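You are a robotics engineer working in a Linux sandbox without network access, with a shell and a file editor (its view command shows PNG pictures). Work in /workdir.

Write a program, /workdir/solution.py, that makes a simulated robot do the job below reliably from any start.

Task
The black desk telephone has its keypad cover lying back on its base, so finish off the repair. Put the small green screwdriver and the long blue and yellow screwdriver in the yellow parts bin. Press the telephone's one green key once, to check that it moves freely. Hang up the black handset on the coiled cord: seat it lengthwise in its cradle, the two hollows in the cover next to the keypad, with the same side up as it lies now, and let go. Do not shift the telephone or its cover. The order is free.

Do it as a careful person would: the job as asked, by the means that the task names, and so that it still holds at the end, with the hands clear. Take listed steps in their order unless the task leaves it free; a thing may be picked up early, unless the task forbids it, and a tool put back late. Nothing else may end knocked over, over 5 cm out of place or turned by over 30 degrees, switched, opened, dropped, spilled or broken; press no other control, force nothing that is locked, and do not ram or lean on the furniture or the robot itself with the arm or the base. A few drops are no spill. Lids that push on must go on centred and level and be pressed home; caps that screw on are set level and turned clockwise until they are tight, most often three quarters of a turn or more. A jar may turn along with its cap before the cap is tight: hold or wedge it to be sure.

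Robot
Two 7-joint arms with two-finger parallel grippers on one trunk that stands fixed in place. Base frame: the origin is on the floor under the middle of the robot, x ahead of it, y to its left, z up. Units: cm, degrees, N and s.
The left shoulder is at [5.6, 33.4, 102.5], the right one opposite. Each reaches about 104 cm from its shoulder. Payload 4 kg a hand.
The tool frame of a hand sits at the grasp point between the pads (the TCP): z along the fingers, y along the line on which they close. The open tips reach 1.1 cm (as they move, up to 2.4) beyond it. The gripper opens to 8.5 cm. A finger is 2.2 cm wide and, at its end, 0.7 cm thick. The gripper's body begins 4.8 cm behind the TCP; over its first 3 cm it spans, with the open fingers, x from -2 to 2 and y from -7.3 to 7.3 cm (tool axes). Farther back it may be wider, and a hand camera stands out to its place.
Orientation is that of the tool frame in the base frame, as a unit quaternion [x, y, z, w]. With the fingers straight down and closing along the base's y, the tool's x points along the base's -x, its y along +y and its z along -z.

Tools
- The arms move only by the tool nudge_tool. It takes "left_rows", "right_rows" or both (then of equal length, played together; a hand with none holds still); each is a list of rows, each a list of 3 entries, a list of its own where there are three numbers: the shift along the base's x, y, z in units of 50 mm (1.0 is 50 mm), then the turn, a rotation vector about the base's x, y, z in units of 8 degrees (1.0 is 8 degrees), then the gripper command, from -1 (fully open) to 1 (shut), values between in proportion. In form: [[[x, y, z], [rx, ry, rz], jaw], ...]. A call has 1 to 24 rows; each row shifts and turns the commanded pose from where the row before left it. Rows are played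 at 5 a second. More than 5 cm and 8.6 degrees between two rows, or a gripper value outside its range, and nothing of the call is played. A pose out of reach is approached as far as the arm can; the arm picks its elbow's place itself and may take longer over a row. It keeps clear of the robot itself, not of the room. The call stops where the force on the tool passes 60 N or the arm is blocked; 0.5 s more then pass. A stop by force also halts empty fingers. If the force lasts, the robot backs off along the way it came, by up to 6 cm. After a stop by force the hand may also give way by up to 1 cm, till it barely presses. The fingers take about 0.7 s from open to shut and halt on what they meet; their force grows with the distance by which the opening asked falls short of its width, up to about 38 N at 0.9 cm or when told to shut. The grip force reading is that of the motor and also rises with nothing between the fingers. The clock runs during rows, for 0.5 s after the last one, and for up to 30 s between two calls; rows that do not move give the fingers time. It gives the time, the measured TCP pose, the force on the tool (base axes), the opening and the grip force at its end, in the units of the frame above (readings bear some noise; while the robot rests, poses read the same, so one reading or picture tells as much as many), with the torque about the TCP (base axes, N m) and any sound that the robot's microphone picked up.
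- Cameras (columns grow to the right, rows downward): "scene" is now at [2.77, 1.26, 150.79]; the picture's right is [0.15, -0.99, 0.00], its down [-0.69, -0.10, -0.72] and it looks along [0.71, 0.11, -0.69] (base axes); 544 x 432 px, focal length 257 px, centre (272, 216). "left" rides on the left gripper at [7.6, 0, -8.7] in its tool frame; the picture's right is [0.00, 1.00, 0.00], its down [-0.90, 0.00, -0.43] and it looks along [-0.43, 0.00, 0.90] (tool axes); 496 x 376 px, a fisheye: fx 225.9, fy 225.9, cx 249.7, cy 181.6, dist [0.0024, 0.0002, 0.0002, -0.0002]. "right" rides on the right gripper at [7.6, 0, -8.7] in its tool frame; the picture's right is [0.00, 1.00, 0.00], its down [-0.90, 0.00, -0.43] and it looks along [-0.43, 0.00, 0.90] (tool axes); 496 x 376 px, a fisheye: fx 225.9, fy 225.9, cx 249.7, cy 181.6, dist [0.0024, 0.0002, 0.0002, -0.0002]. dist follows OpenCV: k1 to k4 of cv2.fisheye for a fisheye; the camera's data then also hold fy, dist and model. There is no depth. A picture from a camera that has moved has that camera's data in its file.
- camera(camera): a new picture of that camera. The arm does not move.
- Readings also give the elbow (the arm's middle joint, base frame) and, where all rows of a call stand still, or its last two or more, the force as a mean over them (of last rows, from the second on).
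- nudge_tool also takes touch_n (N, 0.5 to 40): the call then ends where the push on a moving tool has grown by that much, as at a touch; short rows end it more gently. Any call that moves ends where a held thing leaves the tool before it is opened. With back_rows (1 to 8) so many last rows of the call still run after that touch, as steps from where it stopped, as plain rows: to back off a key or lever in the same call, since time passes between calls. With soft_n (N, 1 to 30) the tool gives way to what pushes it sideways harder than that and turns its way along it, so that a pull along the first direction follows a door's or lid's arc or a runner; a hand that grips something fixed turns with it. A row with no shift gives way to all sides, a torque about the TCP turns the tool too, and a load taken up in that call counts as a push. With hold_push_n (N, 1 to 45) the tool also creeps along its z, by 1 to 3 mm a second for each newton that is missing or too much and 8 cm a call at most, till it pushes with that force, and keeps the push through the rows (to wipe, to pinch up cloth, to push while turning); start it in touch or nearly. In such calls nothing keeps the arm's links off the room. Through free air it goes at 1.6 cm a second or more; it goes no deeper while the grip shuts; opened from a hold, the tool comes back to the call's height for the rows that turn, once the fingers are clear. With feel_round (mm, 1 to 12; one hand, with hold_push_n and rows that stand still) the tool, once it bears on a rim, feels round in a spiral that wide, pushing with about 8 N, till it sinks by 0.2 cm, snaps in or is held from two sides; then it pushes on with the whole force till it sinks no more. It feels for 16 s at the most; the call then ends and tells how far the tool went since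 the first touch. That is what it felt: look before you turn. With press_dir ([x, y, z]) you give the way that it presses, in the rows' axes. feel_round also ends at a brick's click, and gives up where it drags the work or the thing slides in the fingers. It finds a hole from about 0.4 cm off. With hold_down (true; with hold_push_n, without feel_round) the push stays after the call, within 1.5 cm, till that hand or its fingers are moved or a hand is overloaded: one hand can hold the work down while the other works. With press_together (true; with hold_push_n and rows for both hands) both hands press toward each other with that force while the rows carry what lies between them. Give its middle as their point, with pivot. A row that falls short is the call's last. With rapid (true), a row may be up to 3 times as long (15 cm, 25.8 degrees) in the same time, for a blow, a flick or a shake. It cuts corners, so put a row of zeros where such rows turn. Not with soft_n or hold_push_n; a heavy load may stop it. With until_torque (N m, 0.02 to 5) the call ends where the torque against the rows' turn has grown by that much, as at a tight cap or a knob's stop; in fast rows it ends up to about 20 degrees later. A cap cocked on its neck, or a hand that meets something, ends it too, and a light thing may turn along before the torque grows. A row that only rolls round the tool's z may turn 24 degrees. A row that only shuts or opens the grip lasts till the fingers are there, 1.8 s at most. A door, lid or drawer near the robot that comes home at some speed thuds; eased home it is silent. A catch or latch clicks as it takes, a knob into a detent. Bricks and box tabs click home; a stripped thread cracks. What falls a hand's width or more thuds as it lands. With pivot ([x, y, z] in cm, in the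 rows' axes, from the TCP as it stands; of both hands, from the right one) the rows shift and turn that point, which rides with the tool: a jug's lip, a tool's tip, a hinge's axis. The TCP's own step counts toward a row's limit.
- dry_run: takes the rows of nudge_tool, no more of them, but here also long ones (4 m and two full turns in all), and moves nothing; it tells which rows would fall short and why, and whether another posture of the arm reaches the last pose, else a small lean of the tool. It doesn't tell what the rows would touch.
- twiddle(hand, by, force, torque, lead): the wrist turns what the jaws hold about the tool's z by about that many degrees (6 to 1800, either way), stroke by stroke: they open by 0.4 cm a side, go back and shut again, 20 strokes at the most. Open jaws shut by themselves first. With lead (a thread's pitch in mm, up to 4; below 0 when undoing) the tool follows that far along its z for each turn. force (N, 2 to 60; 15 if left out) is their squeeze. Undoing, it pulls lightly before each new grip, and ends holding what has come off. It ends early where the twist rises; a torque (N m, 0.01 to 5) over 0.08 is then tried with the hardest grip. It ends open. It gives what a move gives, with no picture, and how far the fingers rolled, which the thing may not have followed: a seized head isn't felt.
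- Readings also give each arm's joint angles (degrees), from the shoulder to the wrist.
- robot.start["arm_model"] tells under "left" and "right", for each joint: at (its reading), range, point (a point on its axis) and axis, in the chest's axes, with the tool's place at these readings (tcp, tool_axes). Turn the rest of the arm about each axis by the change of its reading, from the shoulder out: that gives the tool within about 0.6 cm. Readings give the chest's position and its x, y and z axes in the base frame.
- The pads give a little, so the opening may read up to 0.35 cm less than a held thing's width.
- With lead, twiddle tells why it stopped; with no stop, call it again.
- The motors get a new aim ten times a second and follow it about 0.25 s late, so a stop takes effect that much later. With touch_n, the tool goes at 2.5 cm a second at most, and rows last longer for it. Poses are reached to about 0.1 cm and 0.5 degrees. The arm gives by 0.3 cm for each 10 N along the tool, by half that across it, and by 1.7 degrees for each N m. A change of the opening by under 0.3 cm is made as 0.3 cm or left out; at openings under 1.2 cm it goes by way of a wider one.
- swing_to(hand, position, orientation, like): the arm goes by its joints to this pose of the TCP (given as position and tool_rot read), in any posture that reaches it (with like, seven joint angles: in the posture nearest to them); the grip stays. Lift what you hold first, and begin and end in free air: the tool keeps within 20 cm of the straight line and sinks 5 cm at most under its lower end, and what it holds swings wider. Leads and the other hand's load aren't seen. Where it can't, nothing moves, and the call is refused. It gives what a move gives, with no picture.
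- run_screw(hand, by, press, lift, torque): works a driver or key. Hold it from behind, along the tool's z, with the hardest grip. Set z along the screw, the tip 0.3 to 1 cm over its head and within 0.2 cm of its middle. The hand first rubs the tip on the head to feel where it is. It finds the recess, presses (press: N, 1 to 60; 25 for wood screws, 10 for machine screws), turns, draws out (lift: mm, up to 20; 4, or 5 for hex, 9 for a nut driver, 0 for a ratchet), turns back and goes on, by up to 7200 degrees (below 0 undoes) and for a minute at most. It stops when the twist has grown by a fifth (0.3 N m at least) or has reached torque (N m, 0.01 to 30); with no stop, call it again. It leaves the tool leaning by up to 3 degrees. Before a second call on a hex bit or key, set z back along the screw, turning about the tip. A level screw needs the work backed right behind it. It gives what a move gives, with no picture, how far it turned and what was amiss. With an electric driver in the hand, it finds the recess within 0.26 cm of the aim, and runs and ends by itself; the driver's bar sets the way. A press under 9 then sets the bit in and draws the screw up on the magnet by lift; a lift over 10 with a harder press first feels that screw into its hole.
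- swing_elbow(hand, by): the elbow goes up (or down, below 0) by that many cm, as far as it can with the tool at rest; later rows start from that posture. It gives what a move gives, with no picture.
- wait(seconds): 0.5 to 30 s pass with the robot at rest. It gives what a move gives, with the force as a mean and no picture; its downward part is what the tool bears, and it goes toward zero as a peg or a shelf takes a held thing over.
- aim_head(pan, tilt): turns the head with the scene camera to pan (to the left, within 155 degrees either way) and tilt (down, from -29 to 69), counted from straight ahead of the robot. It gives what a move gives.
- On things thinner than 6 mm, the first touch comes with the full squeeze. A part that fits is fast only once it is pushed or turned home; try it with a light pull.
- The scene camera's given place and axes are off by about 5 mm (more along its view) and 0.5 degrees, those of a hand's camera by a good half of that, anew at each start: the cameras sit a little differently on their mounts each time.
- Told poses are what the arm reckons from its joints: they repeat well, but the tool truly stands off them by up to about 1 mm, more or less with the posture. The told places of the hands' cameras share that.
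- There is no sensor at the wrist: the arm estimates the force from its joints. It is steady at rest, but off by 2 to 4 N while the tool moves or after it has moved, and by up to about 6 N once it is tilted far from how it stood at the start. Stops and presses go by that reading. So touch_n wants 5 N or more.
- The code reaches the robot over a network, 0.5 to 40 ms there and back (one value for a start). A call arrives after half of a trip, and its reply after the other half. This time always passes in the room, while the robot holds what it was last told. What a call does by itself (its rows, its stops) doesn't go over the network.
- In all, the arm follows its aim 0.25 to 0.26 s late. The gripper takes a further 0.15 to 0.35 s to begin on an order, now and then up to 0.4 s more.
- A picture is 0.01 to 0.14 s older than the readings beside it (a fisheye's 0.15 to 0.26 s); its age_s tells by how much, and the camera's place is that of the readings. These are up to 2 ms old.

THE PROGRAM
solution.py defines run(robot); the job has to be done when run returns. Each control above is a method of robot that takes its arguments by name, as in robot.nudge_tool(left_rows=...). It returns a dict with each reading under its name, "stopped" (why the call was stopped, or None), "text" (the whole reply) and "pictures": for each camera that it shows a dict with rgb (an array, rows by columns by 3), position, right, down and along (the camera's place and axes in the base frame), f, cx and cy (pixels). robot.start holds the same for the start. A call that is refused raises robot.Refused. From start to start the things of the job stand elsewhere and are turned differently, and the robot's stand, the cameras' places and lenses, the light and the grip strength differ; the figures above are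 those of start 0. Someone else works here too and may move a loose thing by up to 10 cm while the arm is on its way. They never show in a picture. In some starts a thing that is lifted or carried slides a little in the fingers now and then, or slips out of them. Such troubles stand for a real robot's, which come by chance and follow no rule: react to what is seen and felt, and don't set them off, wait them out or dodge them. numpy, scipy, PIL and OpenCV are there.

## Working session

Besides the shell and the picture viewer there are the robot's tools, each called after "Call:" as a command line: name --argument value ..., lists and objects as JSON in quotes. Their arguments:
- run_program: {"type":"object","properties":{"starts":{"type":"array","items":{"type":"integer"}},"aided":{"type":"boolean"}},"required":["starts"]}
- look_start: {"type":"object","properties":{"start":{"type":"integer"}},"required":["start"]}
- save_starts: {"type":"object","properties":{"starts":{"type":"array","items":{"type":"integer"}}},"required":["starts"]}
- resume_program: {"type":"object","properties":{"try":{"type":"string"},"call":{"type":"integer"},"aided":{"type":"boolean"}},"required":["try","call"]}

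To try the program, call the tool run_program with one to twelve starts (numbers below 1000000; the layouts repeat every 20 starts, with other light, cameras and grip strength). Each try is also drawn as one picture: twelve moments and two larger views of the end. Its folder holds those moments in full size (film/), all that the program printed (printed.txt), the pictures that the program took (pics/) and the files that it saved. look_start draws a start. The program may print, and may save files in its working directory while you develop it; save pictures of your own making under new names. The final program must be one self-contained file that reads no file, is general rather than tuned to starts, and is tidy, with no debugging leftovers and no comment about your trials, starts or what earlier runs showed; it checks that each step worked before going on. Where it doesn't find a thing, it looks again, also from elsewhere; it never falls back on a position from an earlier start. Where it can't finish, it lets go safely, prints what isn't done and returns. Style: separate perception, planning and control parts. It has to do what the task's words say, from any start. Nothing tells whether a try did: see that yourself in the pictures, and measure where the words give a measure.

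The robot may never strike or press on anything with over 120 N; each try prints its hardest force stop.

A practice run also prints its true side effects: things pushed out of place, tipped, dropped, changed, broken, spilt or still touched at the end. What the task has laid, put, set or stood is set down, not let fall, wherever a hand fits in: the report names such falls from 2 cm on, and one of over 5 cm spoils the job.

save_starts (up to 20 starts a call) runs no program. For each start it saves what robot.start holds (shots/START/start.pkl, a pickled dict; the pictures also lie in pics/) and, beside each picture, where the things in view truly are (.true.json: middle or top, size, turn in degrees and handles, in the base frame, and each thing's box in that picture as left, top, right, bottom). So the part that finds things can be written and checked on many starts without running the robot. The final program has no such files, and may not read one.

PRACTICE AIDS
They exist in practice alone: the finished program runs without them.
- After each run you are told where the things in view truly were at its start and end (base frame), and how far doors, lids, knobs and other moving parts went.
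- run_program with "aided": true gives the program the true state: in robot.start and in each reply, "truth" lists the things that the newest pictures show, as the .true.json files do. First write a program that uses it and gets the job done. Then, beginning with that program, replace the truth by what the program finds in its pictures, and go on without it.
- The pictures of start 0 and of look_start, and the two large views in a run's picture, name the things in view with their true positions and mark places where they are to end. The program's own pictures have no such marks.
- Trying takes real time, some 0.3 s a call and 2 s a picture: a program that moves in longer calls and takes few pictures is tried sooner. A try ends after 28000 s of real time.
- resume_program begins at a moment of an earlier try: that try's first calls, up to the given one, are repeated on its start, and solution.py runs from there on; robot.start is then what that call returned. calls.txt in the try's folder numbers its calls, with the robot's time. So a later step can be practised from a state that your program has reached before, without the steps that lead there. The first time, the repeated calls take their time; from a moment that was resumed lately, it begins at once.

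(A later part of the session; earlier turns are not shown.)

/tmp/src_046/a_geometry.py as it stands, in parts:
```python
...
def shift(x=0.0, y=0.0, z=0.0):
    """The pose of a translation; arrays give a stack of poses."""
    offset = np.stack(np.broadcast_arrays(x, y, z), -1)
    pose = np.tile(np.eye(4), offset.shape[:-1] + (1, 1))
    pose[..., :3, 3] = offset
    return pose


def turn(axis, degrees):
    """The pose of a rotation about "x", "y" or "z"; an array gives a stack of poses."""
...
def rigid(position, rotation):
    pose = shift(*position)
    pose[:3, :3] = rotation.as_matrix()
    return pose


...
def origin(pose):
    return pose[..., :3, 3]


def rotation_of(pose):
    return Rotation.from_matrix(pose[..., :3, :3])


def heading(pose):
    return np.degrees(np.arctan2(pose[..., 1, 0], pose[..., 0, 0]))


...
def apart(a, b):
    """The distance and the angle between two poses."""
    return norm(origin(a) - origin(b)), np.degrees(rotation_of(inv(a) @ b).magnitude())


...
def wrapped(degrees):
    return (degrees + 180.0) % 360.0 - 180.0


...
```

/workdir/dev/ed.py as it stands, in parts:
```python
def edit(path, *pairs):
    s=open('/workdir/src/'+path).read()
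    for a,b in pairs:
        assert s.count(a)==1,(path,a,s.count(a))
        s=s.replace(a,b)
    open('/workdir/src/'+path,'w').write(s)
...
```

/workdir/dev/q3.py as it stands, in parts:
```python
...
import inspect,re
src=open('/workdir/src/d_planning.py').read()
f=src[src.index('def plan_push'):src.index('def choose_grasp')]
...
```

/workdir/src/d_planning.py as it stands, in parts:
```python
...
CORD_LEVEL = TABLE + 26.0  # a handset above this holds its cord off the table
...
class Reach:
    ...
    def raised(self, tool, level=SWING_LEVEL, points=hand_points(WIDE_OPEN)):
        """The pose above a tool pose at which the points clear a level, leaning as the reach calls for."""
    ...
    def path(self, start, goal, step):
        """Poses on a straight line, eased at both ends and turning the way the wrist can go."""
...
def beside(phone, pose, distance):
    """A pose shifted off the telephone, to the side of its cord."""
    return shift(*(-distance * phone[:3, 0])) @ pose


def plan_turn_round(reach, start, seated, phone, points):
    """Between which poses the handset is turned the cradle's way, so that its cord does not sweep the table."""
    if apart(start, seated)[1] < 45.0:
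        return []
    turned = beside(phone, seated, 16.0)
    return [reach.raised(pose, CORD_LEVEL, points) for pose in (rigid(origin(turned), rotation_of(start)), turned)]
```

Call:
run_program --starts '[2,3,6,7,11,12,13,15]' --aided true

```text
start 2: the program ran to its end; ended at 196 s after 90 calls; force stops 0; side effects: none; picture: runs/050_start2/film.png
truly, at the start (base frame, cm): green screwdriver middle [69.9, 17.6, 75.6], turned 135.0 degrees; parts bin middle [56.9, 25.8, 81.2], turned -45.0 degrees; blue screwdriver middle [66.0, -14.7, 75.9], turned -141.0 degrees; telephone handset middle [37.2, 10.5, 77.0], turned 166.0 degrees; handset cradle top [49.8, -6.3, 77.7], turned -45.0 degrees; star key middle [49.2, -13.5, 78.2], slid to -0.0 (shut 0.0, open 0.2); zero key middle [50.8, -15.1, 78.2], slid to -0.0 (shut 0.0, open 0.2); coiled cord middle [42.7, 14.0, 75.5]; hash key middle [52.4, -16.7, 78.2], slid to -0.0 (shut 0.0, open 0.2); telephone cover middle [54.4, -9.3, 78.0], turned -45.0 degrees; hook switch middle [54.7, -1.4, 78.6], slid to -0.0 (shut 0.0, open 0.6); telephone base middle [56.1, -7.8, 76.7], turned -46.0 degrees; smartphone middle [66.7, -25.1, 79.5], turned -40.0 degrees; strip of black tape middle [30.6, -2.0, 75.0], turned -45.0 degrees
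truly, at the end (base frame, cm): green screwdriver middle [69.9, 17.6, 75.6], turned 135.0 degrees; parts bin middle [56.9, 25.8, 81.2], turned -45.0 degrees; blue screwdriver middle [66.0, -14.7, 75.9], turned -141.0 degrees; speaker key middle [54.2, -18.4, 78.2], slid to -0.0 (shut 0.0, open 0.2); telephone handset middle [49.8, -6.6, 79.7], turned -45.0 degrees; handset cradle top [49.8, -6.3, 77.7], turned -45.0 degrees; four key middle [51.8, -11.0, 78.5], slid to -0.0 (shut 0.0, open 0.2); one key middle [53.1, -9.7, 78.7], slid to -0.0 (shut 0.0, open 0.2); five key middle [53.4, -12.5, 78.5], slid to -0.0 (shut 0.0, open 0.2); two key middle [54.7, -11.3, 78.7], slid to -0.0 (shut 0.0, open 0.2); seven key middle [50.5, -12.3, 78.3], slid to -0.0 (shut 0.0, open 0.2); eight key middle [52.1, -13.8, 78.3], slid to -0.0 (shut 0.0, open 0.2); mute key middle [54.7, -8.4, 78.8], slid to -0.0 (shut 0.0, open 0.2); hold key middle [55.9, -9.7, 78.8], slid to -0.0 (shut 0.0, open 0.2); six key middle [55.0, -14.1, 78.5], slid to -0.0 (shut 0.0, open 0.2); three key middle [56.2, -12.8, 78.7], slid to -0.0 (shut 0.0, open 0.2)
truly, parts that move: star key slides from 0 (shut) to 2 (open) mm: -0 at the start, -0 to -0 on the way, -0 at the end; zero key slides from 0 (shut) to 2 (open) mm: -0 at the start, -0 to -0 on the way, -0 at the end; hash key slides from 0 (shut) to 2 (open) mm: -0 at the start, -0 to -0 on the way, -0 at the end; hook switch slides from 0 (shut) to 6 (open) mm: -0 at the start, -0 to 0.6 on the way, 0.6 at the end; multimeter dial turns from 0 (shut) to 90 (open) degrees: -0 at the start, -0 to -0 on the way, -0 at the end; speaker key slides from 0 (shut) to 2 (open) mm: -0 at the start, -0 to -0 on the way, -0 at the end; hold key slides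 from 0 (shut) to 2 (open) mm: -0 at the start, -0 to -0 on the way, -0 at the end; exit key slides from 0 (shut) to 2 (open) mm: -0 at the start, -0 to -0 on the way, -0 at the end
Could not hang up: it slipped out of the fingers
True

start 3: the program ran to its end; ended at 224 s after 110 calls; force stops 0; side effects: none; picture: runs/050_start3/film.png
truly, at the start (base frame, cm): green screwdriver middle [78.4, 0.2, 75.6], turned 21.0 degrees; parts bin middle [67.5, 15.2, 81.2], turned -45.0 degrees; blue screwdriver middle [76.6, -25.3, 75.9], turned -141.0 degrees; telephone handset middle [47.8, 0.0, 77.0], turned 166.0 degrees; handset cradle top [60.4, -16.9, 77.7], turned -45.0 degrees; telephone cover middle [65.0, -19.8, 78.0], turned -45.0 degrees; strip of black tape middle [41.2, -12.6, 75.0], turned -45.0 degrees; telephone base middle [66.7, -18.3, 76.7], turned -46.0 degrees
truly, at the end (base frame, cm): green screwdriver middle [78.4, 0.2, 75.6], turned 21.0 degrees; parts bin middle [67.5, 15.2, 81.2], turned -45.0 degrees; blue screwdriver middle [76.6, -25.3, 75.9], turned -141.0 degrees; speaker key middle [64.8, -29.0, 78.2], slid to -0.0 (shut 0.0, open 0.2); telephone handset middle [60.3, -16.9, 79.7], turned -45.0 degrees; handset cradle top [60.4, -16.9, 77.7], turned -45.0 degrees; five key middle [64.0, -23.1, 78.5], slid to -0.0 (shut 0.0, open 0.2); eight key middle [62.7, -24.4, 78.3], slid to -0.0 (shut 0.0, open 0.2); six key middle [65.6, -24.7, 78.5], slid to -0.0 (shut 0.0, open 0.2); nine key middle [64.3, -26.0, 78.3], slid to -0.0 (shut 0.0, open 0.2); two key middle [65.3, -21.8, 78.7], slid to -0.0 (shut 0.0, open 0.2); four key middle [62.4, -21.5, 78.5], slid to -0.0 (shut 0.0, open 0.2); three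 key middle [66.9, -23.4, 78.7], slid to -0.0 (shut 0.0, open 0.2); seven key middle [61.1, -22.8, 78.3], slid to -0.0 (shut 0.0, open 0.2); zero key middle [61.4, -25.7, 78.2], slid to -0.0 (shut 0.0, open 0.2); one key middle [63.7, -20.3, 78.7], slid to -0.0 (shut 0.0, open 0.2)
truly, parts that move: multimeter dial turns from 0 (shut) to 90 (open) degrees: -0 at the start, -0 to -0 on the way, -0 at the end; glue gun trigger slides from 0 (shut) to 11 (open) mm: -0 at the start, -0 to -0 on the way, -0 at the end; speaker key slides from 0 (shut) to 2 (open) mm: -0 at the start, -0 to -0 on the way, -0 at the end; mute key slides from 0 (shut) to 2 (open) mm: -0 at the start, -0 to -0 on the way, -0 at the end; volume key slides from 0 (shut) to 2 (open) mm: -0 at the start, -0 to -0 on the way, -0 at the end; one key slides from 0 (shut) to 2 (open) mm: -0 at the start, -0 to -0 on the way, -0 at the end; hold key slides from 0 (shut) to 2 (open) mm: -0 at the start, -0 to -0 on the way, -0 at the end; exit key slides from 0 (shut) to 2 (open) mm: -0 at the start, -0 to -0 on the way, -0 at the end
Could not hang up: it slipped out of the fingers
Could not hang up: it slipped out of the fingers
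True

start 6: the program ran to its end; ended at 236 s after 112 calls; force stops 0; side effects: screw was pushed out of place; handset was dropped, not set down; picture: runs/050_start6/film.png
truly, at the start (base frame, cm): green screwdriver middle [70.0, 5.5, 75.6], turned -71.0 degrees; parts bin middle [60.4, 22.3, 81.2], turned -45.0 degrees; blue screwdriver middle [69.5, -18.2, 75.9], turned -141.0 degrees; telephone handset middle [40.8, 7.0, 77.0], turned 166.0 degrees; handset cradle top [53.4, -9.8, 77.7], turned -45.0 degrees; telephone cover middle [57.9, -12.8, 78.0], turned -45.0 degrees; strip of black tape middle [34.1, -5.5, 75.0], turned -45.0 degrees; coiled cord middle [46.3, 10.5, 75.5]; telephone base middle [59.6, -11.3, 76.7], turned -46.0 degrees; smartphone middle [70.2, -28.6, 79.5], turned -40.0 degrees
truly, at the end (base frame, cm): green screwdriver middle [70.0, 5.5, 75.6], turned -71.0 degrees; parts bin middle [60.4, 22.3, 81.2], turned -45.0 degrees; blue screwdriver middle [69.5, -18.2, 75.9], turned -141.0 degrees; speaker key middle [57.7, -21.9, 78.2], slid to -0.0 (shut 0.0, open 0.2); telephone handset middle [32.4, 8.2, 13.7], turned 15.0 degrees; handset cradle top [53.4, -9.8, 77.7], turned -45.0 degrees; line plug middle [81.0, 8.1, 75.5], turned 25.0 degrees; line cord middle [80.6, -3.7, 75.2]; hook switch middle [58.3, -4.9, 78.6], slid to -0.0 (shut 0.0, open 0.6); volume key middle [59.5, -10.7, 79.0], slid to -0.0 (shut 0.0, open 0.2); labelled antenna strip middle [83.7, -9.9, 75.1], turned -31.0 degrees; exit key middle [60.7, -12.0, 79.0], slid to -0.0 (shut 0.0, open 0.2); insulating tape middle [96.2, -4.2, 75.9], turned -45.0 degrees; telephone base middle [59.6, -11.3, 76.7], turned -46.0 degrees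; delete key middle [61.9, -13.2, 79.0], slid to -0.0 (shut 0.0, open 0.2); mute key middle [58.2, -12.0, 78.8], slid to -0.0 (shut 0.0, open 0.2)
truly, parts that move: glue gun trigger slides from 0 (shut) to 11 (open) mm: -0 at the start, -0 to -0 on the way, -0 at the end; speaker key slides from 0 (shut) to 2 (open) mm: -0 at the start, -0 to -0 on the way, -0 at the end; exit key slides from 0 (shut) to 2 (open) mm: -0 at the start, -0 to -0 on the way, -0 at the end; hold key slides from 0 (shut) to 2 (open) mm: -0 at the start, -0 to -0 on the way, -0 at the end; delete key slides from 0 (shut) to 2 (open) mm: -0 at the start, -0 to -0 on the way, -0 at the end; memory one key slides from 0 (shut) to 2 (open) mm: -0 at the start, -0 to -0 on the way, -0 at the end; volume key slides from 0 (shut) to 2 (open) mm: -0 at the start, -0 to -0 on the way, -0 at the end; mute key slides from 0 (shut) to 2 (open) mm: -0 at the start, -0 to -0 on the way, -0 at the end
Could not hang up: it slipped out of the fingers
Could not hang up: the handset is not to be seen
Could not hang up: the handset is not to be seen
False

start 7: the program ran to its end; ended at 196 s after 91 calls; force stops 0; side effects: none; picture: runs/050_start7/film.png
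truly, at the start (base frame, cm): green screwdriver middle [76.4, 21.6, 75.6], turned 103.0 degrees; parts bin middle [67.5, 36.4, 81.2], turned -45.0 degrees; blue screwdriver middle [76.6, -4.1, 75.9], turned -141.0 degrees; telephone handset middle [47.8, 21.2, 77.0], turned 166.0 degrees; handset cradle top [60.4, 4.3, 77.7], turned -45.0 degrees; coiled cord middle [53.3, 24.6, 75.5]; strip of black tape middle [41.2, 8.6, 75.0], turned -45.0 degrees
truly, at the end (base frame, cm): green screwdriver middle [76.4, 21.6, 75.6], turned 103.0 degrees; parts bin middle [67.5, 36.4, 81.2], turned -45.0 degrees; blue screwdriver middle [76.6, -4.1, 75.9], turned -141.0 degrees; speaker key middle [64.8, -7.8, 78.2], slid to -0.0 (shut 0.0, open 0.2); telephone handset middle [60.4, 4.2, 79.7], turned -44.0 degrees; handset cradle top [60.4, 4.3, 77.7], turned -45.0 degrees; four key middle [62.4, -0.3, 78.5], slid to -0.0 (shut 0.0, open 0.2); five key middle [64.0, -1.9, 78.5], slid to -0.0 (shut 0.0, open 0.2); one key middle [63.7, 1.0, 78.7], slid to -0.0 (shut 0.0, open 0.2); seven key middle [61.1, -1.6, 78.3], slid to -0.0 (shut 0.0, open 0.2); two key middle [65.3, -0.6, 78.7], slid to -0.0 (shut 0.0, open 0.2); eight key middle [62.7, -3.2, 78.3], slid to -0.0 (shut 0.0, open 0.2); six key middle [65.6, -3.5, 78.5], slid to -0.0 (shut 0.0, open 0.2); star key middle [59.8, -2.9, 78.2], slid to -0.0 (shut 0.0, open 0.2); mute key middle [65.3, 2.2, 78.8], slid to -0.0 (shut 0.0, open 0.2); zero key middle [61.4, -4.5, 78.2], slid to -0.0 (shut 0.0, open 0.2)
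truly, parts that move: speaker key slides from 0 (shut) to 2 (open) mm: -0 at the start, -0 to -0 on the way, -0 at the end; hold key slides from 0 (shut) to 2 (open) mm: -0 at the start, -0 to -0 on the way, -0 at the end; mute key slides from 0 (shut) to 2 (open) mm: -0 at the start, -0 to -0 on the way, -0 at the end; exit key slides from 0 (shut) to 2 (open) mm: -0 at the start, -0 to -0 on the way, -0 at the end; memory one key slides from 0 (shut) to 2 (open) mm: -0 at the start, -0 to -0 on the way, -0 at the end; two key slides from 0 (shut) to 2 (open) mm: -0 at the start, -0 to -0 on the way, -0 at the end; volume key slides from 0 (shut) to 2 (open) mm: -0 at the start, -0 to -0 on the way, -0 at the end; one key slides from 0 (shut) to 2 (open) mm: -0 at the start, -0 to -0 on the way, -0 at the end
Could not hang up: it slipped out of the fingers
True

start 11: the program ran to its end; ended at 203 s after 94 calls; force stops 0; side effects: none; picture: runs/050_start11/film.png
truly, at the start (base frame, cm): green screwdriver middle [69.9, 6.7, 75.6], turned -155.0 degrees; parts bin middle [56.9, 18.8, 81.2], turned -45.0 degrees; blue screwdriver middle [66.0, -21.7, 75.9], turned -141.0 degrees; telephone handset middle [37.2, 3.5, 77.0], turned 166.0 degrees; handset cradle top [49.8, -13.4, 77.7], turned -45.0 degrees; coiled cord middle [42.7, 7.0, 75.5]; strip of black tape middle [30.6, -9.1, 75.0], turned -45.0 degrees; telephone cover middle [54.4, -16.3, 78.0], turned -45.0 degrees
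truly, at the end (base frame, cm): green screwdriver middle [69.9, 6.7, 75.6], turned -155.0 degrees; parts bin middle [56.9, 18.8, 81.2], turned -45.0 degrees; blue screwdriver middle [66.0, -21.7, 75.9], turned -141.0 degrees; speaker key middle [54.2, -25.5, 78.2], slid to -0.0 (shut 0.0, open 0.2); telephone handset middle [49.7, -13.6, 79.7], turned -45.0 degrees; handset cradle top [49.8, -13.4, 77.7], turned -45.0 degrees; four key middle [51.8, -18.0, 78.5], slid to -0.0 (shut 0.0, open 0.2); one key middle [53.1, -16.7, 78.7], slid to -0.0 (shut 0.0, open 0.2); five key middle [53.4, -19.6, 78.5], slid to -0.0 (shut 0.0, open 0.2); two key middle [54.7, -18.3, 78.7], slid to -0.0 (shut 0.0, open 0.2); seven key middle [50.5, -19.3, 78.3], slid to -0.0 (shut 0.0, open 0.2); mute key middle [54.7, -15.5, 78.8], slid to -0.0 (shut 0.0, open 0.2); eight key middle [52.1, -20.9, 78.3], slid to -0.0 (shut 0.0, open 0.2); hold key middle [55.9, -16.7, 78.8], slid to -0.0 (shut 0.0, open 0.2); six key middle [55.0, -21.2, 78.5], slid to -0.0 (shut 0.0, open 0.2); three key middle [56.2, -19.9, 78.7], slid to -0.0 (shut 0.0, open 0.2)
truly, parts that move: glue gun trigger slides from 0 (shut) to 11 (open) mm: -0 at the start, -0 to -0 on the way, -0 at the end; speaker key slides from 0 (shut) to 2 (open) mm: -0 at the start, -0 to -0 on the way, -0 at the end; hold key slides from 0 (shut) to 2 (open) mm: -0 at the start, -0 to -0 on the way, -0 at the end; memory one key slides from 0 (shut) to 2 (open) mm: -0 at the start, -0 to -0 on the way, -0 at the end; two key slides from 0 (shut) to 2 (open) mm: -0 at the start, -0 to -0 on the way, -0 at the end; mute key slides from 0 (shut) to 2 (open) mm: -0 at the start, -0 to -0 on the way, -0 at the end; exit key slides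 from 0 (shut) to 2 (open) mm: -0 at the start, -0 to -0 on the way, -0 at the end; three key slides from 0 (shut) to 2 (open) mm: -0 at the start, -0 to -0 on the way, -0 at the end
Could not hang up: it slipped out of the fingers
True

start 12: the program ran to its end; ended at 202 s after 92 calls; force stops 0; side effects: none; picture: runs/050_start12/film.png
truly, at the start (base frame, cm): green screwdriver middle [71.0, 12.3, 75.6], turned 95.0 degrees; parts bin middle [60.5, 22.3, 81.2], turned -45.0 degrees; blue screwdriver middle [69.5, -18.2, 75.9], turned -141.0 degrees; telephone handset middle [40.8, 7.0, 77.0], turned 166.0 degrees; handset cradle top [53.4, -9.9, 77.7], turned -45.0 degrees; telephone cover middle [57.9, -12.8, 78.0], turned -45.0 degrees; strip of black tape middle [34.1, -5.6, 75.0], turned -45.0 degrees; telephone base middle [59.6, -11.3, 76.7], turned -46.0 degrees
truly, at the end (base frame, cm): green screwdriver middle [71.0, 12.3, 75.6], turned 95.0 degrees; parts bin middle [60.5, 22.3, 81.2], turned -45.0 degrees; blue screwdriver middle [69.5, -18.2, 75.9], turned -141.0 degrees; speaker key middle [57.7, -21.9, 78.2], slid to -0.0 (shut 0.0, open 0.2); telephone handset middle [53.3, -10.1, 79.7], turned -45.0 degrees; handset cradle top [53.4, -9.9, 77.7], turned -45.0 degrees; four key middle [55.4, -14.5, 78.5], slid to -0.0 (shut 0.0, open 0.2); one key middle [56.7, -13.2, 78.7], slid to -0.0 (shut 0.0, open 0.2); five key middle [56.9, -16.1, 78.5], slid to -0.0 (shut 0.0, open 0.2); two key middle [58.2, -14.8, 78.7], slid to -0.0 (shut 0.0, open 0.2); seven key middle [54.1, -15.8, 78.3], slid to -0.0 (shut 0.0, open 0.2); eight key middle [55.6, -17.4, 78.3], slid to -0.0 (shut 0.0, open 0.2); mute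 key middle [58.2, -12.0, 78.8], slid to -0.0 (shut 0.0, open 0.2); hold key middle [59.5, -13.2, 78.8], slid to -0.0 (shut 0.0, open 0.2); six key middle [58.5, -17.6, 78.5], slid to -0.0 (shut 0.0, open 0.2); three key middle [59.8, -16.4, 78.7], slid to -0.0 (shut 0.0, open 0.2)
truly, parts that move: multimeter dial turns from 0 (shut) to 90 (open) degrees: -0 at the start, -0 to -0 on the way, -0 at the end; glue gun trigger slides from 0 (shut) to 11 (open) mm: -0 at the start, -0 to -0 on the way, -0 at the end; speaker key slides from 0 (shut) to 2 (open) mm: -0 at the start, -0 to -0 on the way, -0 at the end; two key slides from 0 (shut) to 2 (open) mm: -0 at the start, -0 to -0 on the way, -0 at the end; hold key slides from 0 (shut) to 2 (open) mm: -0 at the start, -0 to -0 on the way, -0 at the end; one key slides from 0 (shut) to 2 (open) mm: -0 at the start, -0 to -0 on the way, -0 at the end; mute key slides from 0 (shut) to 2 (open) mm: -0 at the start, -0 to -0 on the way, -0 at the end; memory one key slides from 0 (shut) to 2 (open) mm: -0 at the start, -0 to -0 on the way, -0 at the end
Could not hang up: it slipped out of the fingers
True

start 13: the program ran to its end; ended at 196 s after 90 calls; force stops 0; side effects: none; picture: runs/050_start13/film.png
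truly, at the start (base frame, cm): green screwdriver middle [71.1, 8.2, 75.6], turned -14.0 degrees; parts bin middle [64.0, 25.8, 81.2], turned -45.0 degrees; blue screwdriver middle [73.1, -14.7, 75.9], turned -141.0 degrees; telephone handset middle [44.3, 10.6, 77.0], turned 166.0 degrees; handset cradle top [56.9, -6.3, 77.7], turned -45.0 degrees; coiled cord middle [49.8, 14.0, 75.5]; strip of black tape middle [37.7, -2.0, 75.0], turned -45.0 degrees
truly, at the end (base frame, cm): green screwdriver middle [71.1, 8.2, 75.6], turned -14.0 degrees; parts bin middle [64.0, 25.8, 81.2], turned -45.0 degrees; blue screwdriver middle [73.1, -14.7, 75.9], turned -141.0 degrees; speaker key middle [61.3, -18.4, 78.2], slid to -0.0 (shut 0.0, open 0.2); telephone handset middle [56.7, -6.4, 79.7], turned -45.0 degrees; handset cradle top [56.9, -6.3, 77.7], turned -45.0 degrees; four key middle [58.9, -10.9, 78.5], slid to -0.0 (shut 0.0, open 0.2); one key middle [60.2, -9.7, 78.7], slid to -0.0 (shut 0.0, open 0.2); five key middle [60.5, -12.5, 78.5], slid to -0.0 (shut 0.0, open 0.2); two key middle [61.8, -11.2, 78.7], slid to -0.0 (shut 0.0, open 0.2); seven key middle [57.6, -12.2, 78.3], slid to -0.0 (shut 0.0, open 0.2); eight key middle [59.2, -13.8, 78.3], slid to -0.0 (shut 0.0, open 0.2); mute key middle [61.8, -8.4, 78.8], slid to -0.0 (shut 0.0, open 0.2); hold key middle [63.0, -9.6, 78.8], slid to -0.0 (shut 0.0, open 0.2); six key middle [62.0, -14.1, 78.5], slid to -0.0 (shut 0.0, open 0.2); three key middle [63.3, -12.8, 78.7], slid to -0.0 (shut 0.0, open 0.2)
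truly, parts that move: speaker key slides from 0 (shut) to 2 (open) mm: -0 at the start, -0 to -0 on the way, -0 at the end; hold key slides from 0 (shut) to 2 (open) mm: -0 at the start, -0 to -0 on the way, -0 at the end; mute key slides from 0 (shut) to 2 (open) mm: -0 at the start, -0 to -0 on the way, -0 at the end; two key slides from 0 (shut) to 2 (open) mm: -0 at the start, -0 to -0 on the way, -0 at the end; one key slides from 0 (shut) to 2 (open) mm: -0 at the start, -0 to -0 on the way, -0 at the end; memory one key slides from 0 (shut) to 2 (open) mm: -0 at the start, -0 to -0 on the way, -0 at the end; exit key slides from 0 (shut) to 2 (open) mm: -0 at the start, -0 to -0 on the way, -0 at the end; volume key slides from 0 (shut) to 2 (open) mm: -0 at the start, -0 to -0 on the way, -0 at the end
Could not hang up: it slipped out of the fingers
True

start 15: the program ran to its end; ended at 198 s after 92 calls; force stops 0; side effects: none; picture: runs/050_start15/film.png
truly, at the start (base frame, cm): green screwdriver middle [74.0, 16.8, 75.6], turned -175.0 degrees; parts bin middle [67.5, 29.3, 81.2], turned -45.0 degrees; blue screwdriver middle [76.6, -11.2, 75.9], turned -141.0 degrees; telephone handset middle [47.8, 14.1, 77.0], turned 166.0 degrees; handset cradle top [60.4, -2.8, 77.7], turned -45.0 degrees; coiled cord middle [53.4, 17.6, 75.5]; strip of black tape middle [41.2, 1.5, 75.0], turned -45.0 degrees
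truly, at the end (base frame, cm): green screwdriver middle [74.0, 16.8, 75.6], turned -175.0 degrees; parts bin middle [67.5, 29.3, 81.2], turned -45.0 degrees; blue screwdriver middle [76.6, -11.2, 75.9], turned -141.0 degrees; speaker key middle [64.8, -14.9, 78.2], slid to -0.0 (shut 0.0, open 0.2); telephone handset middle [60.3, -2.8, 79.7], turned -45.0 degrees; handset cradle top [60.4, -2.8, 77.7], turned -45.0 degrees; four key middle [62.4, -7.4, 78.5], slid to -0.0 (shut 0.0, open 0.2); five key middle [64.0, -9.0, 78.5], slid to -0.0 (shut 0.0, open 0.2); one key middle [63.7, -6.1, 78.7], slid to -0.0 (shut 0.0, open 0.2); two key middle [65.3, -7.7, 78.7], slid to -0.0 (shut 0.0, open 0.2); seven key middle [61.1, -8.7, 78.3], slid to -0.0 (shut 0.0, open 0.2); eight key middle [62.7, -10.3, 78.3], slid to -0.0 (shut 0.0, open 0.2); mute key middle [65.3, -4.9, 78.8], slid to -0.0 (shut 0.0, open 0.2); six key middle [65.6, -10.6, 78.5], slid to -0.0 (shut 0.0, open 0.2); hold key middle [66.5, -6.1, 78.8], slid to -0.0 (shut 0.0, open 0.2); three key middle [66.9, -9.3, 78.7], slid to -0.0 (shut 0.0, open 0.2)
truly, parts that move: speaker key slides from 0 (shut) to 2 (open) mm: -0 at the start, -0 to -0 on the way, -0 at the end; hold key slides from 0 (shut) to 2 (open) mm: -0 at the start, -0 to -0 on the way, -0 at the end; mute key slides from 0 (shut) to 2 (open) mm: -0 at the start, -0 to -0 on the way, -0 at the end; two key slides from 0 (shut) to 2 (open) mm: -0 at the start, -0 to -0 on the way, -0 at the end; one key slides from 0 (shut) to 2 (open) mm: -0 at the start, -0 to -0 on the way, -0 at the end; exit key slides from 0 (shut) to 2 (open) mm: -0 at the start, -0 to -0 on the way, -0 at the end; volume key slides from 0 (shut) to 2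 (open) mm: -0 at the start, -0 to -0 on the way, -0 at the end; memory one key slides from 0 (shut) to 2 (open) mm: -0 at the start, -0 to -0 on the way, -0 at the end
Could not hang up: it slipped out of the fingers
True
```

```bash
cd /workdir && for s in 2 3 6 7 11 12 13 15; do echo == $s; grep -m1 "phone (" runs/050_start$s/log.txt | cut -c1-70; grep -A60 -e "! DROP" -e "STOPPED.*left the tool" runs/050_start$s/log.txt | grep -e DROP -e "locate handset" -e "left the tool" | head -2 | cut -c1-190; done; grep -n "left the tool" runs/050_start3/log.txt | cut -c1-200; grep -A32 "> seat_handset" runs/050_start2/log.txt | cut -c1-200; grep -A22 "> seat_handset" runs/048_start2/log.txt | cut -c1-200
```

```text
== 2
    locate telephone (55.02 -8.52 75.00|yaw -47.0 pitch -0.0)
    ! DROP handset (38.32 4.69 104.52|yaw -4.6 pitch -5.8)
          locate handset (37.95 4.67 78.00|yaw 3.1 pitch -0.0)
== 3
    locate telephone (65.80 -19.28 75.00|yaw -46.0 pitch -0.0)
    ! DROP handset (48.96 -5.85 104.62|yaw 15.8 pitch -5.7)
          locate handset (47.22 -3.92 78.00|yaw 42.1 pitch -0.0)
== 6
    locate telephone (59.24 -11.72 75.00|yaw -46.0 pitch -0.0)
    ! DROP handset (41.94 1.36 104.30|yaw -49.2 pitch -3.7)
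          locate handset None
== 7
    locate telephone (65.90 1.81 75.00|yaw -46.0 pitch -0.0)
    ! DROP handset (48.87 15.35 104.76|yaw 41.4 pitch -4.9)
          locate handset (50.49 12.49 78.00|yaw 49.5 pitch -0.0)
== 11
    locate telephone (54.46 -16.56 75.00|yaw -46.0 pitch -0.0)
    ! DROP handset (38.31 -2.23 104.21|yaw -67.1 pitch -2.8)
          locate handset (38.23 -2.74 78.00|yaw -67.4 pitch -0.0)
== 12
    locate telephone (57.19 -13.31 75.00|yaw -45.0 pitch -0.0)
    ! DROP handset (42.60 0.62 101.94|yaw 44.4 pitch -5.2)
          locate handset (41.58 -2.05 78.00|yaw 51.2 pitch -0.0)
== 13
    locate telephone (61.24 -8.85 75.00|yaw -46.0 pitch -0.0)
    ! DROP handset (45.35 4.67 104.44|yaw -36.6 pitch -4.4)
          locate handset (42.18 1.37 78.00|yaw -49.6 pitch -0.0)
== 15
    locate telephone (64.69 -5.20 75.00|yaw -46.0 pitch -0.0)
    ! DROP handset (49.14 7.93 103.41|yaw 45.3 pitch -5.3)
          locate handset (48.10 4.95 78.00|yaw 46.9 pitch -0.0)
134:    #69 nudge_tool R t=159 rows 7 at [47.37, -3.79, 84.25] F [1.2, -2.7, 0.0] w 2.33 j3 -2 STOPPED row 5 (right hand): the held thing left the tool; the commanded  | telep [0.4, -0.3, 7.2] span 4.
  > seat_handset (49.75 -6.51 81.51|yaw 45.0 pitch 1.0)
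    > feel_toward (49.75 -6.51 83.51|yaw 45.0 pitch 1.0)
      #75 nudge_tool L t=174 rows 16 at [49.87, -6.57, 83.45] F [0.6, 0.3, -0.7] w 4.44 j3 11 | telep [0.0, 0.0, 1.7] span 5.6
    < feel_toward 0.14
    > press (49.75 -6.51 81.51|yaw 45.0 pitch 1.0) [0.0, 0.0, -1.0] array(15,) 6.00
      #76 nudge_tool L t=175 rows 3 at [49.84, -6.56, 83.08] F [0.8, 0.5, -0.8] w 4.44 j3 11 | telep [-0.0, -0.0, 1.8] span 5.6
      #77 nudge_tool L t=176 rows 3 at [49.83, -6.55, 82.89] F [1.6, 0.3, 0.0] w 4.44 j3 11 | telep [-0.0, 0.0, 1.8] span 5.6
      #78 nudge_tool L t=178 rows 3 at [49.84, -6.55, 82.66] F [3.0, 0.1, 0.7] w 4.44 j3 11 | telep [-0.0, 0.0, 1.8] span 5.6
      #79 nudge_tool L t=179 rows 3 at [49.86, -6.56, 82.47] F [1.1, 1.0, -1.4] w 4.44 j3 11 | telep [0.0, 0.1, 1.8] span 5.6
      #80 nudge_tool L t=180 rows 3 at [49.8, -6.58, 82.28] F [2.2, 1.1, -3.1] w 4.44 j3 11 | telep [0.0, 0.0, 1.8] span 5.6
      #81 nudge_tool L t=181 rows 3 at [49.82, -6.6, 82.06] F [1.4, 0.2, -1.2] w 4.44 j3 11 | telep [0.0, -0.0, 1.8] span 5.6
      #82 nudge_tool L t=182 rows 3 at [49.8, -6.58, 81.88] F [1.0, -0.4, -1.9] w 4.44 j3 11 | telep [0.0, 0.0, 1.8] span 5.6
      #83 nudge_tool L t=183 rows 3 at [49.8, -6.56, 81.64] F [0.7, 0.4, -0.7] w 4.44 j3 11 heard: click | telep [0.0, 0.0, 1.7] span 5.5
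      #84 nudge_tool L t=184 rows 3 at [49.81, -6.55, 81.5] F [1.9, -1.8, -0.2] w 4.44 j3 11 | telep [-0.0, 0.0, 1.8] span 5.6
    < press True
    #85 nudge_tool L t=186 rows 3 at [49.81, -6.55, 81.5] F [1.6, -0.2, 1.2] w 6.00 j3 11
  < seat_handset True
  > let_go
    #86 nudge_tool L t=189 rows 12 at [49.85, -6.54, 95.1] F [0.9, 0.6, 0.9] w 6.00 j3 12
    #87 nudge_tool L t=190 rows 3 at [49.84, -6.56, 95.13] F [1.6, 0.8, -0.2] w 8.52 j3 12
  > check_cradle
    #88 swing_to L t=195 at [51.76, -12.08, 95.58] F [0.9, 0.5, 0.1] w 8.52 j3 -1
    #90 camera left
    > measure_keypad left View
        phone (54.43 -9.31 75.00|yaw -45.0 pitch -0.0) keys 17 {'left': [0.03, 0.11, -0.3, 0.06, 0.08, -0.03], 'right': [0.26, -0.06, -0.62, -0.32, 0.1, 0.1]}
    < measure_keypad True
  > seat_handset (49.69 -6.50 81.51|yaw 44.4 pitch 1.0)
    > feel_toward (49.69 -6.50 83.51|yaw 44.4 pitch 1.0)
      #62 nudge_tool L t=140 rows 16 at [49.71, -6.52, 83.49] F [0.9, 1.0, 0.4] w 4.44 j3 24 | telep [0.0, -0.0, 1.8] span 5.5
    < feel_toward 0.03
    > press (49.69 -6.50 81.51|yaw 44.4 pitch 1.0) [0.0, 0.0, -1.0] array(15,) 6.00
      #63 nudge_tool L t=141 rows 3 at [49.73, -6.51, 83.15] F [-0.3, 0.2, 0.7] w 4.44 j3 23 | telep [0.0, -0.0, 1.7] span 5.6
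      #64 nudge_tool L t=142 rows 3 at [49.73, -6.53, 82.92] F [2.3, 0.0, -0.8] w 4.44 j3 23 | telep [0.0, -0.0, 1.8] span 5.6
      #65 nudge_tool L t=143 rows 3 at [49.72, -6.53, 82.73] F [0.5, 0.3, -0.5] w 4.44 j3 23 | telep [0.1, 0.0, 1.7] span 5.6
      #66 nudge_tool L t=144 rows 3 at [49.73, -6.53, 82.5] F [1.5, 0.1, -2.3] w 4.44 j3 23 | telep [0.1, 0.0, 1.7] span 5.6
      #67 nudge_tool L t=145 rows 3 at [49.74, -6.55, 82.35] F [0.7, 0.4, 0.9] w 4.44 j3 23 | telep [0.1, 0.0, 1.7] span 5.6
      #68 nudge_tool L t=146 rows 3 at [49.71, -6.51, 82.11] F [-0.1, 0.8, 1.5] w 4.44 j3 23 | telep [0.0, -0.0, 1.7] span 5.6
      #69 nudge_tool L t=148 rows 3 at [49.72, -6.53, 81.94] F [1.5, -0.6, -1.1] w 4.44 j3 23 | telep [0.0, -0.0, 1.7] span 5.6
      #70 nudge_tool L t=149 rows 3 at [49.72, -6.52, 81.72] F [0.8, 0.1, -0.8] w 4.44 j3 23 heard: click | telep [0.1, 0.0, 1.7] span 5.6
      #71 nudge_tool L t=150 rows 3 at [49.72, -6.51, 81.53] F [0.1, -0.6, -0.3] w 4.44 j3 23 | telep [0.0, -0.0, 1.7] span 5.6
    < press True
    #72 nudge_tool L t=151 rows 3 at [49.72, -6.52, 81.54] F [0.1, -0.6, 0.7] w 6.00 j3 23
  < seat_handset True
  > let_go
    #73 nudge_tool L t=154 rows 12 at [49.68, -6.52, 95.17] F [2.0, 1.2, -0.2] w 6.04 j3 25
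    #74 nudge_tool L t=156 rows 3 at [49.67, -6.52, 95.18] F [1.6, 1.1, 0.3] w 8.52 j3 25
  > check_cradle
    #75 swing_to L t=160 at [51.75, -12.03, 95.56] F [0.0, -0.4, 1.6] w 8.52 j3 -0
    #77 camera left
```

```bash
cd /workdir && python - <<'E'
import sys; sys.path.insert(0,'dev')
from ed import *
edit('d_planning.py',('''    if apart(start, seated)[1] < 45.0:
        return []
    turned = beside(phone, seated, 16.0)
    return [reach.raised(pose, CORD_LEVEL, points) for pose in (rigid(origin(turned), rotation_of(start)), turned)]
''','''    spot, spin = origin(beside(phone, seated, 15.0)), wrapped(heading(seated) - heading(start))
    poses = shift(*spot) @ turn("z", np.array((0.0, spin))) @ shift(*-origin(start)) @ start
    return [reach.raised(pose, CORD_LEVEL, points) for pose in poses] if abs(spin) > 45.0 else []
'''))
E
grep -n "^class Clutter" src/c_perception.py; sed -n '/^class Clutter/,$p' src/c_perception.py; sed -n '/^def heading/,/^def apart/p' src/a_geometry.py; dev/build.sh
```

```text
452:class Clutter:
class Clutter:
    """Whatever else stands on the table, as the cells of space that no picture has shown to be empty.

    A cell is empty if the bare table shows behind it, or if two pictures disagree on its colour.
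    """
    CELL, HEIGHT, RANGE = 0.4, 5.5, 42.0

    def __init__(self):
        self.levels = TABLE + np.arange(self.CELL / 2, self.HEIGHT + 2.0, self.CELL)
        self.grid = np.stack([plane_grid(shift(*WORK_AREA[:2], z), WORK_AREA[2], self.CELL) for z in self.levels])
        self.darkest, self.brightest = np.ones(self.grid.shape, np.float32), np.zeros(self.grid.shape, np.float32)
        self.open = np.zeros(self.grid.shape[:3], bool)
        self.gaps, self.rooms = np.full(self.open.shape, self.HEIGHT), np.zeros(self.open.shape[1:])

    def index(self, points):
        """The level, row and column of each point."""
        return np.moveaxis((points - self.grid[0, 0, 0]) / self.CELL, -1, 0)[::-1]

    def carve(self, view):
        _, rows, columns = self.index(view.eye + [[-self.RANGE], [self.RANGE]]).astype(int).clip(0)
        window = np.s_[:, slice(*rows), slice(*columns)]
        table = morphed(view.mask("white"), cv2.MORPH_OPEN, 2)
        seen = view.sample(np.dstack([np.sqrt(view.rgb.clip(0, 1)), ~view.blocked, table]), self.grid[window])
        colours, shown = seen[..., :3], seen[..., 3:4] > 0.99
        np.minimum(self.darkest[window], colours, out=self.darkest[window], where=shown)
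        np.maximum(self.brightest[window], colours, out=self.brightest[window], where=shown)
        self.open[window] |= seen[..., 4] > 0.99

    def under(self, pieces):
        """The columns of cells that convex pieces stand in or next to."""
        mask = np.zeros(self.rooms.shape, np.uint8)
        for corners in pieces:
            cv2.fillConvexPoly(mask, cv2.convexHull(np.int32(np.rint(self.index(corners)[:0:-1].T))), 1)
        return morphed(mask, cv2.MORPH_DILATE, 1)

    def settle(self, fixed_pieces, loose_pieces):
        """Works out the distances anew, leaving out the known things; the room that a loose one takes is empty."""
        for corners in loose_pieces:
            self.open[self.levels < corners[:, 2].max() + self.CELL] |= self.under([corners])
        spread = (self.brightest - self.darkest).max(-1)
        taken = (spread >= 0) & (spread < 0.3) & ~self.open & ~self.under(fixed_pieces)
        taken[self.levels > TABLE + self.HEIGHT] = False
        standing = ndimage.binary_opening(np.logical_or.accumulate(taken[::-1])[::-1], np.ones((1, 3, 3)))
        self.gaps = ndimage.distance_transform_edt(~standing, self.CELL)
        self.rooms = ndimage.distance_transform_edt(self.open[0], self.CELL)

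    def gap(self, points):
        """How far each point is from the clutter."""
        return ndimage.map_coordinates(self.gaps, self.index(points), order=1, mode="nearest")

    def room(self, points):
        """How far the table is bare around each point."""
        return ndimage.map_coordinates(self.rooms, self.index(points)[1:], order=0, mode="nearest")


class Scene:
    """What is known of the bench: the poses of the things on it and the clutter between them."""

    def __init__(self):
        self.poses, self.certainties, self.sightings, self.footprints = {}, {}, [], []
        self.clutter = Clutter()

    def pieces(self, *solids):
        return [piece for solid in solids if solid in self.poses for piece in pieces_of(solid, self.poses[solid])]

    def over_table(self, points):
        """Which points lie between places where things were seen, and so surely within the table's edges."""
        return Delaunay(np.vstack(self.footprints)[:, :2]).find_simplex(points[..., :2]) >= 0

    def over(self, solid, point):
        return solid in self.poses and solid.encloses(mapped(inv(self.poses[solid]), [point])[0])

    def in_bin(self, shape):
        return shape in self.poses and self.over(BIN, middle_of(shape, self.poses[shape]))

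    def on_phone(self, shape):
        return shape is HANDSET and shape in self.poses and self.over(PHONE, origin(self.poses[shape]))

    def lay(self, shape, pose):
        """Notes that a thing lies below a pose: on the table, on the bin's floor or on the telephone."""
        floor = TABLE + BIN.FLOOR * self.over(BIN, middle_of(shape, pose))
        self.poses[shape] = shape.lying(*origin(pose)[:2], heading(pose), floor)
        if self.on_phone(shape):
            local = inv(self.poses[PHONE]) @ pose
            self.poses[shape] = self.poses[PHONE] @ PHONE.COVER @ shape.lying(*origin(local)[:2], heading(local), 0.0)

    def locate(self, view, solid):
        """Looks for a thing in a picture and keeps its pose; returns whether it is accounted for.

        A handset let go over the telephone, black on black, counts as lying there unless it shows elsewhere.
        """
        if isinstance(solid, Shape):
            view = view.without(self.pieces(PHONE)) if solid is HANDSET else view
            earlier, certainty = self.poses.get(solid), self.certainties.get(solid)
            pose, self.certainties[solid] = detect_lying(view, solid, earlier, certainty)
            if pose is not None:
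                self.lay(solid, pose)
        elif (pose := detect_bin(view, self.poses.get(BIN)) if solid is BIN else detect_phone(view)) is not None:
            self.poses[solid] = pose
        if pose is not None:
            self.footprints += self.pieces(solid)
        return pose is not None or self.on_phone(solid)

    def take_in(self, view, *left_out):
        """Updates the clutter and the things in a picture, unless they are known to be elsewhere."""
        for solid in (BIN, HANDSET, BLUE, GREEN):
            in_view = solid is BIN or solid not in self.poses or view.shows(solid, self.poses[solid])
            if in_view and solid not in left_out:
                self.locate(view, solid)
        self.map_clutter(view)

    def map_clutter(self, *views):
        for view in views:
            self.clutter.carve(view.without(self.pieces(PHONE, BIN)))
        self.clutter.settle(self.pieces(PHONE, BIN), self.pieces(BLUE, GREEN, HANDSET))

    def measure_keypad(self, side, view):
        """Refines the telephone's pose by a hand's picture; returns the cameras' mount errors, or None."""
        phone = self.poses[PHONE]
        pixels = key_pixels(view, phone) if self.sightings else {}
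        if not pixels:
            phone = detect_phone(view)
            if phone is None:
                return None
            pixels = key_pixels(view, phone)
            if apart(phone, self.poses[PHONE])[0] > 1.5:
                self.sightings.clear()
        self.sightings.append((side, view, pixels))
        self.poses[PHONE], mount_errors = fit_keypad(self.sightings, phone)
        return mount_errors

    def look_into_bin(self, view):
        """Returns the screwdrivers that show in the bin, and notes them there."""
        inside = {shape: showing_in_bin(view, shape, self.poses[BIN]) for shape in (BLUE, GREEN)}
        for shape, handle in inside.items():
            if handle is not None and not self.in_bin(shape):
                self.lay(shape, shift(*handle) @ turn("z", heading(self.poses[BIN]) + 90.0) @ inv(shape.middle))
        return {shape for shape, handle in inside.items() if handle is not None}


def heading(pose):
    return np.degrees(np.arctan2(pose[..., 1, 0], pose[..., 0, 0]))


def mapped(pose, points):
    """Rows of points, taken from the frame of each pose to the frame around it."""
    return np.asarray(points, float) @ np.swapaxes(pose[..., :3, :3], -1, -2) + pose[..., None, :3, 3]


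def apart(a, b):
2075 solution.py
```

Call:
run_program --starts '[104]' --aided true

```text
start 104: the program ran to its end; ended at 518 s after 228 calls; force stops 0; side effects: none; picture: runs/051_start104/film.png
truly, at the start (base frame, cm): green screwdriver middle [61.1, 13.8, 75.6], turned -131.0 degrees; parts bin middle [67.5, 36.4, 81.2], turned -45.0 degrees; blue screwdriver middle [76.6, -4.1, 75.9], turned -141.0 degrees; telephone handset middle [47.8, 21.2, 77.0], turned 166.0 degrees; handset cradle top [60.4, 4.3, 77.7], turned -45.0 degrees; coiled cord middle [53.3, 24.6, 75.5]
truly, at the end (base frame, cm): green screwdriver middle [71.6, 36.8, 76.0], turned -100.0 degrees; parts bin middle [67.8, 37.1, 81.2], turned -44.0 degrees; blue screwdriver middle [68.3, 37.7, 76.3], turned 72.0 degrees; speaker key middle [64.8, -7.7, 78.2], slid to -0.0 (shut 0.0, open 0.2); telephone handset middle [60.3, 4.1, 79.7], turned -44.0 degrees; handset cradle top [60.4, 4.3, 77.7], turned -45.0 degrees
truly, parts that move: speaker key slides from 0 (shut) to 2 (open) mm: -0 at the start, -0 to 1.5 on the way, -0 at the end; hold key slides from 0 (shut) to 2 (open) mm: -0 at the start, -0 to -0 on the way, -0 at the end; mute key slides from 0 (shut) to 2 (open) mm: -0 at the start, -0 to -0 on the way, -0 at the end; exit key slides from 0 (shut) to 2 (open) mm: -0 at the start, -0 to -0 on the way, -0 at the end; volume key slides from 0 (shut) to 2 (open) mm: -0 at the start, -0 to -0 on the way, -0 at the end; two key slides from 0 (shut) to 2 (open) mm: -0 at the start, -0 to -0 on the way, -0 at the end; one key slides from 0 (shut) to 2 (open) mm: -0 at the start, -0 to -0 on the way, -0 at the end; memory one key slides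 from 0 (shut) to 2 (open) mm: -0 at the start, -0 to -0 on the way, -0 at the end
Done.
cpu 93 s
```

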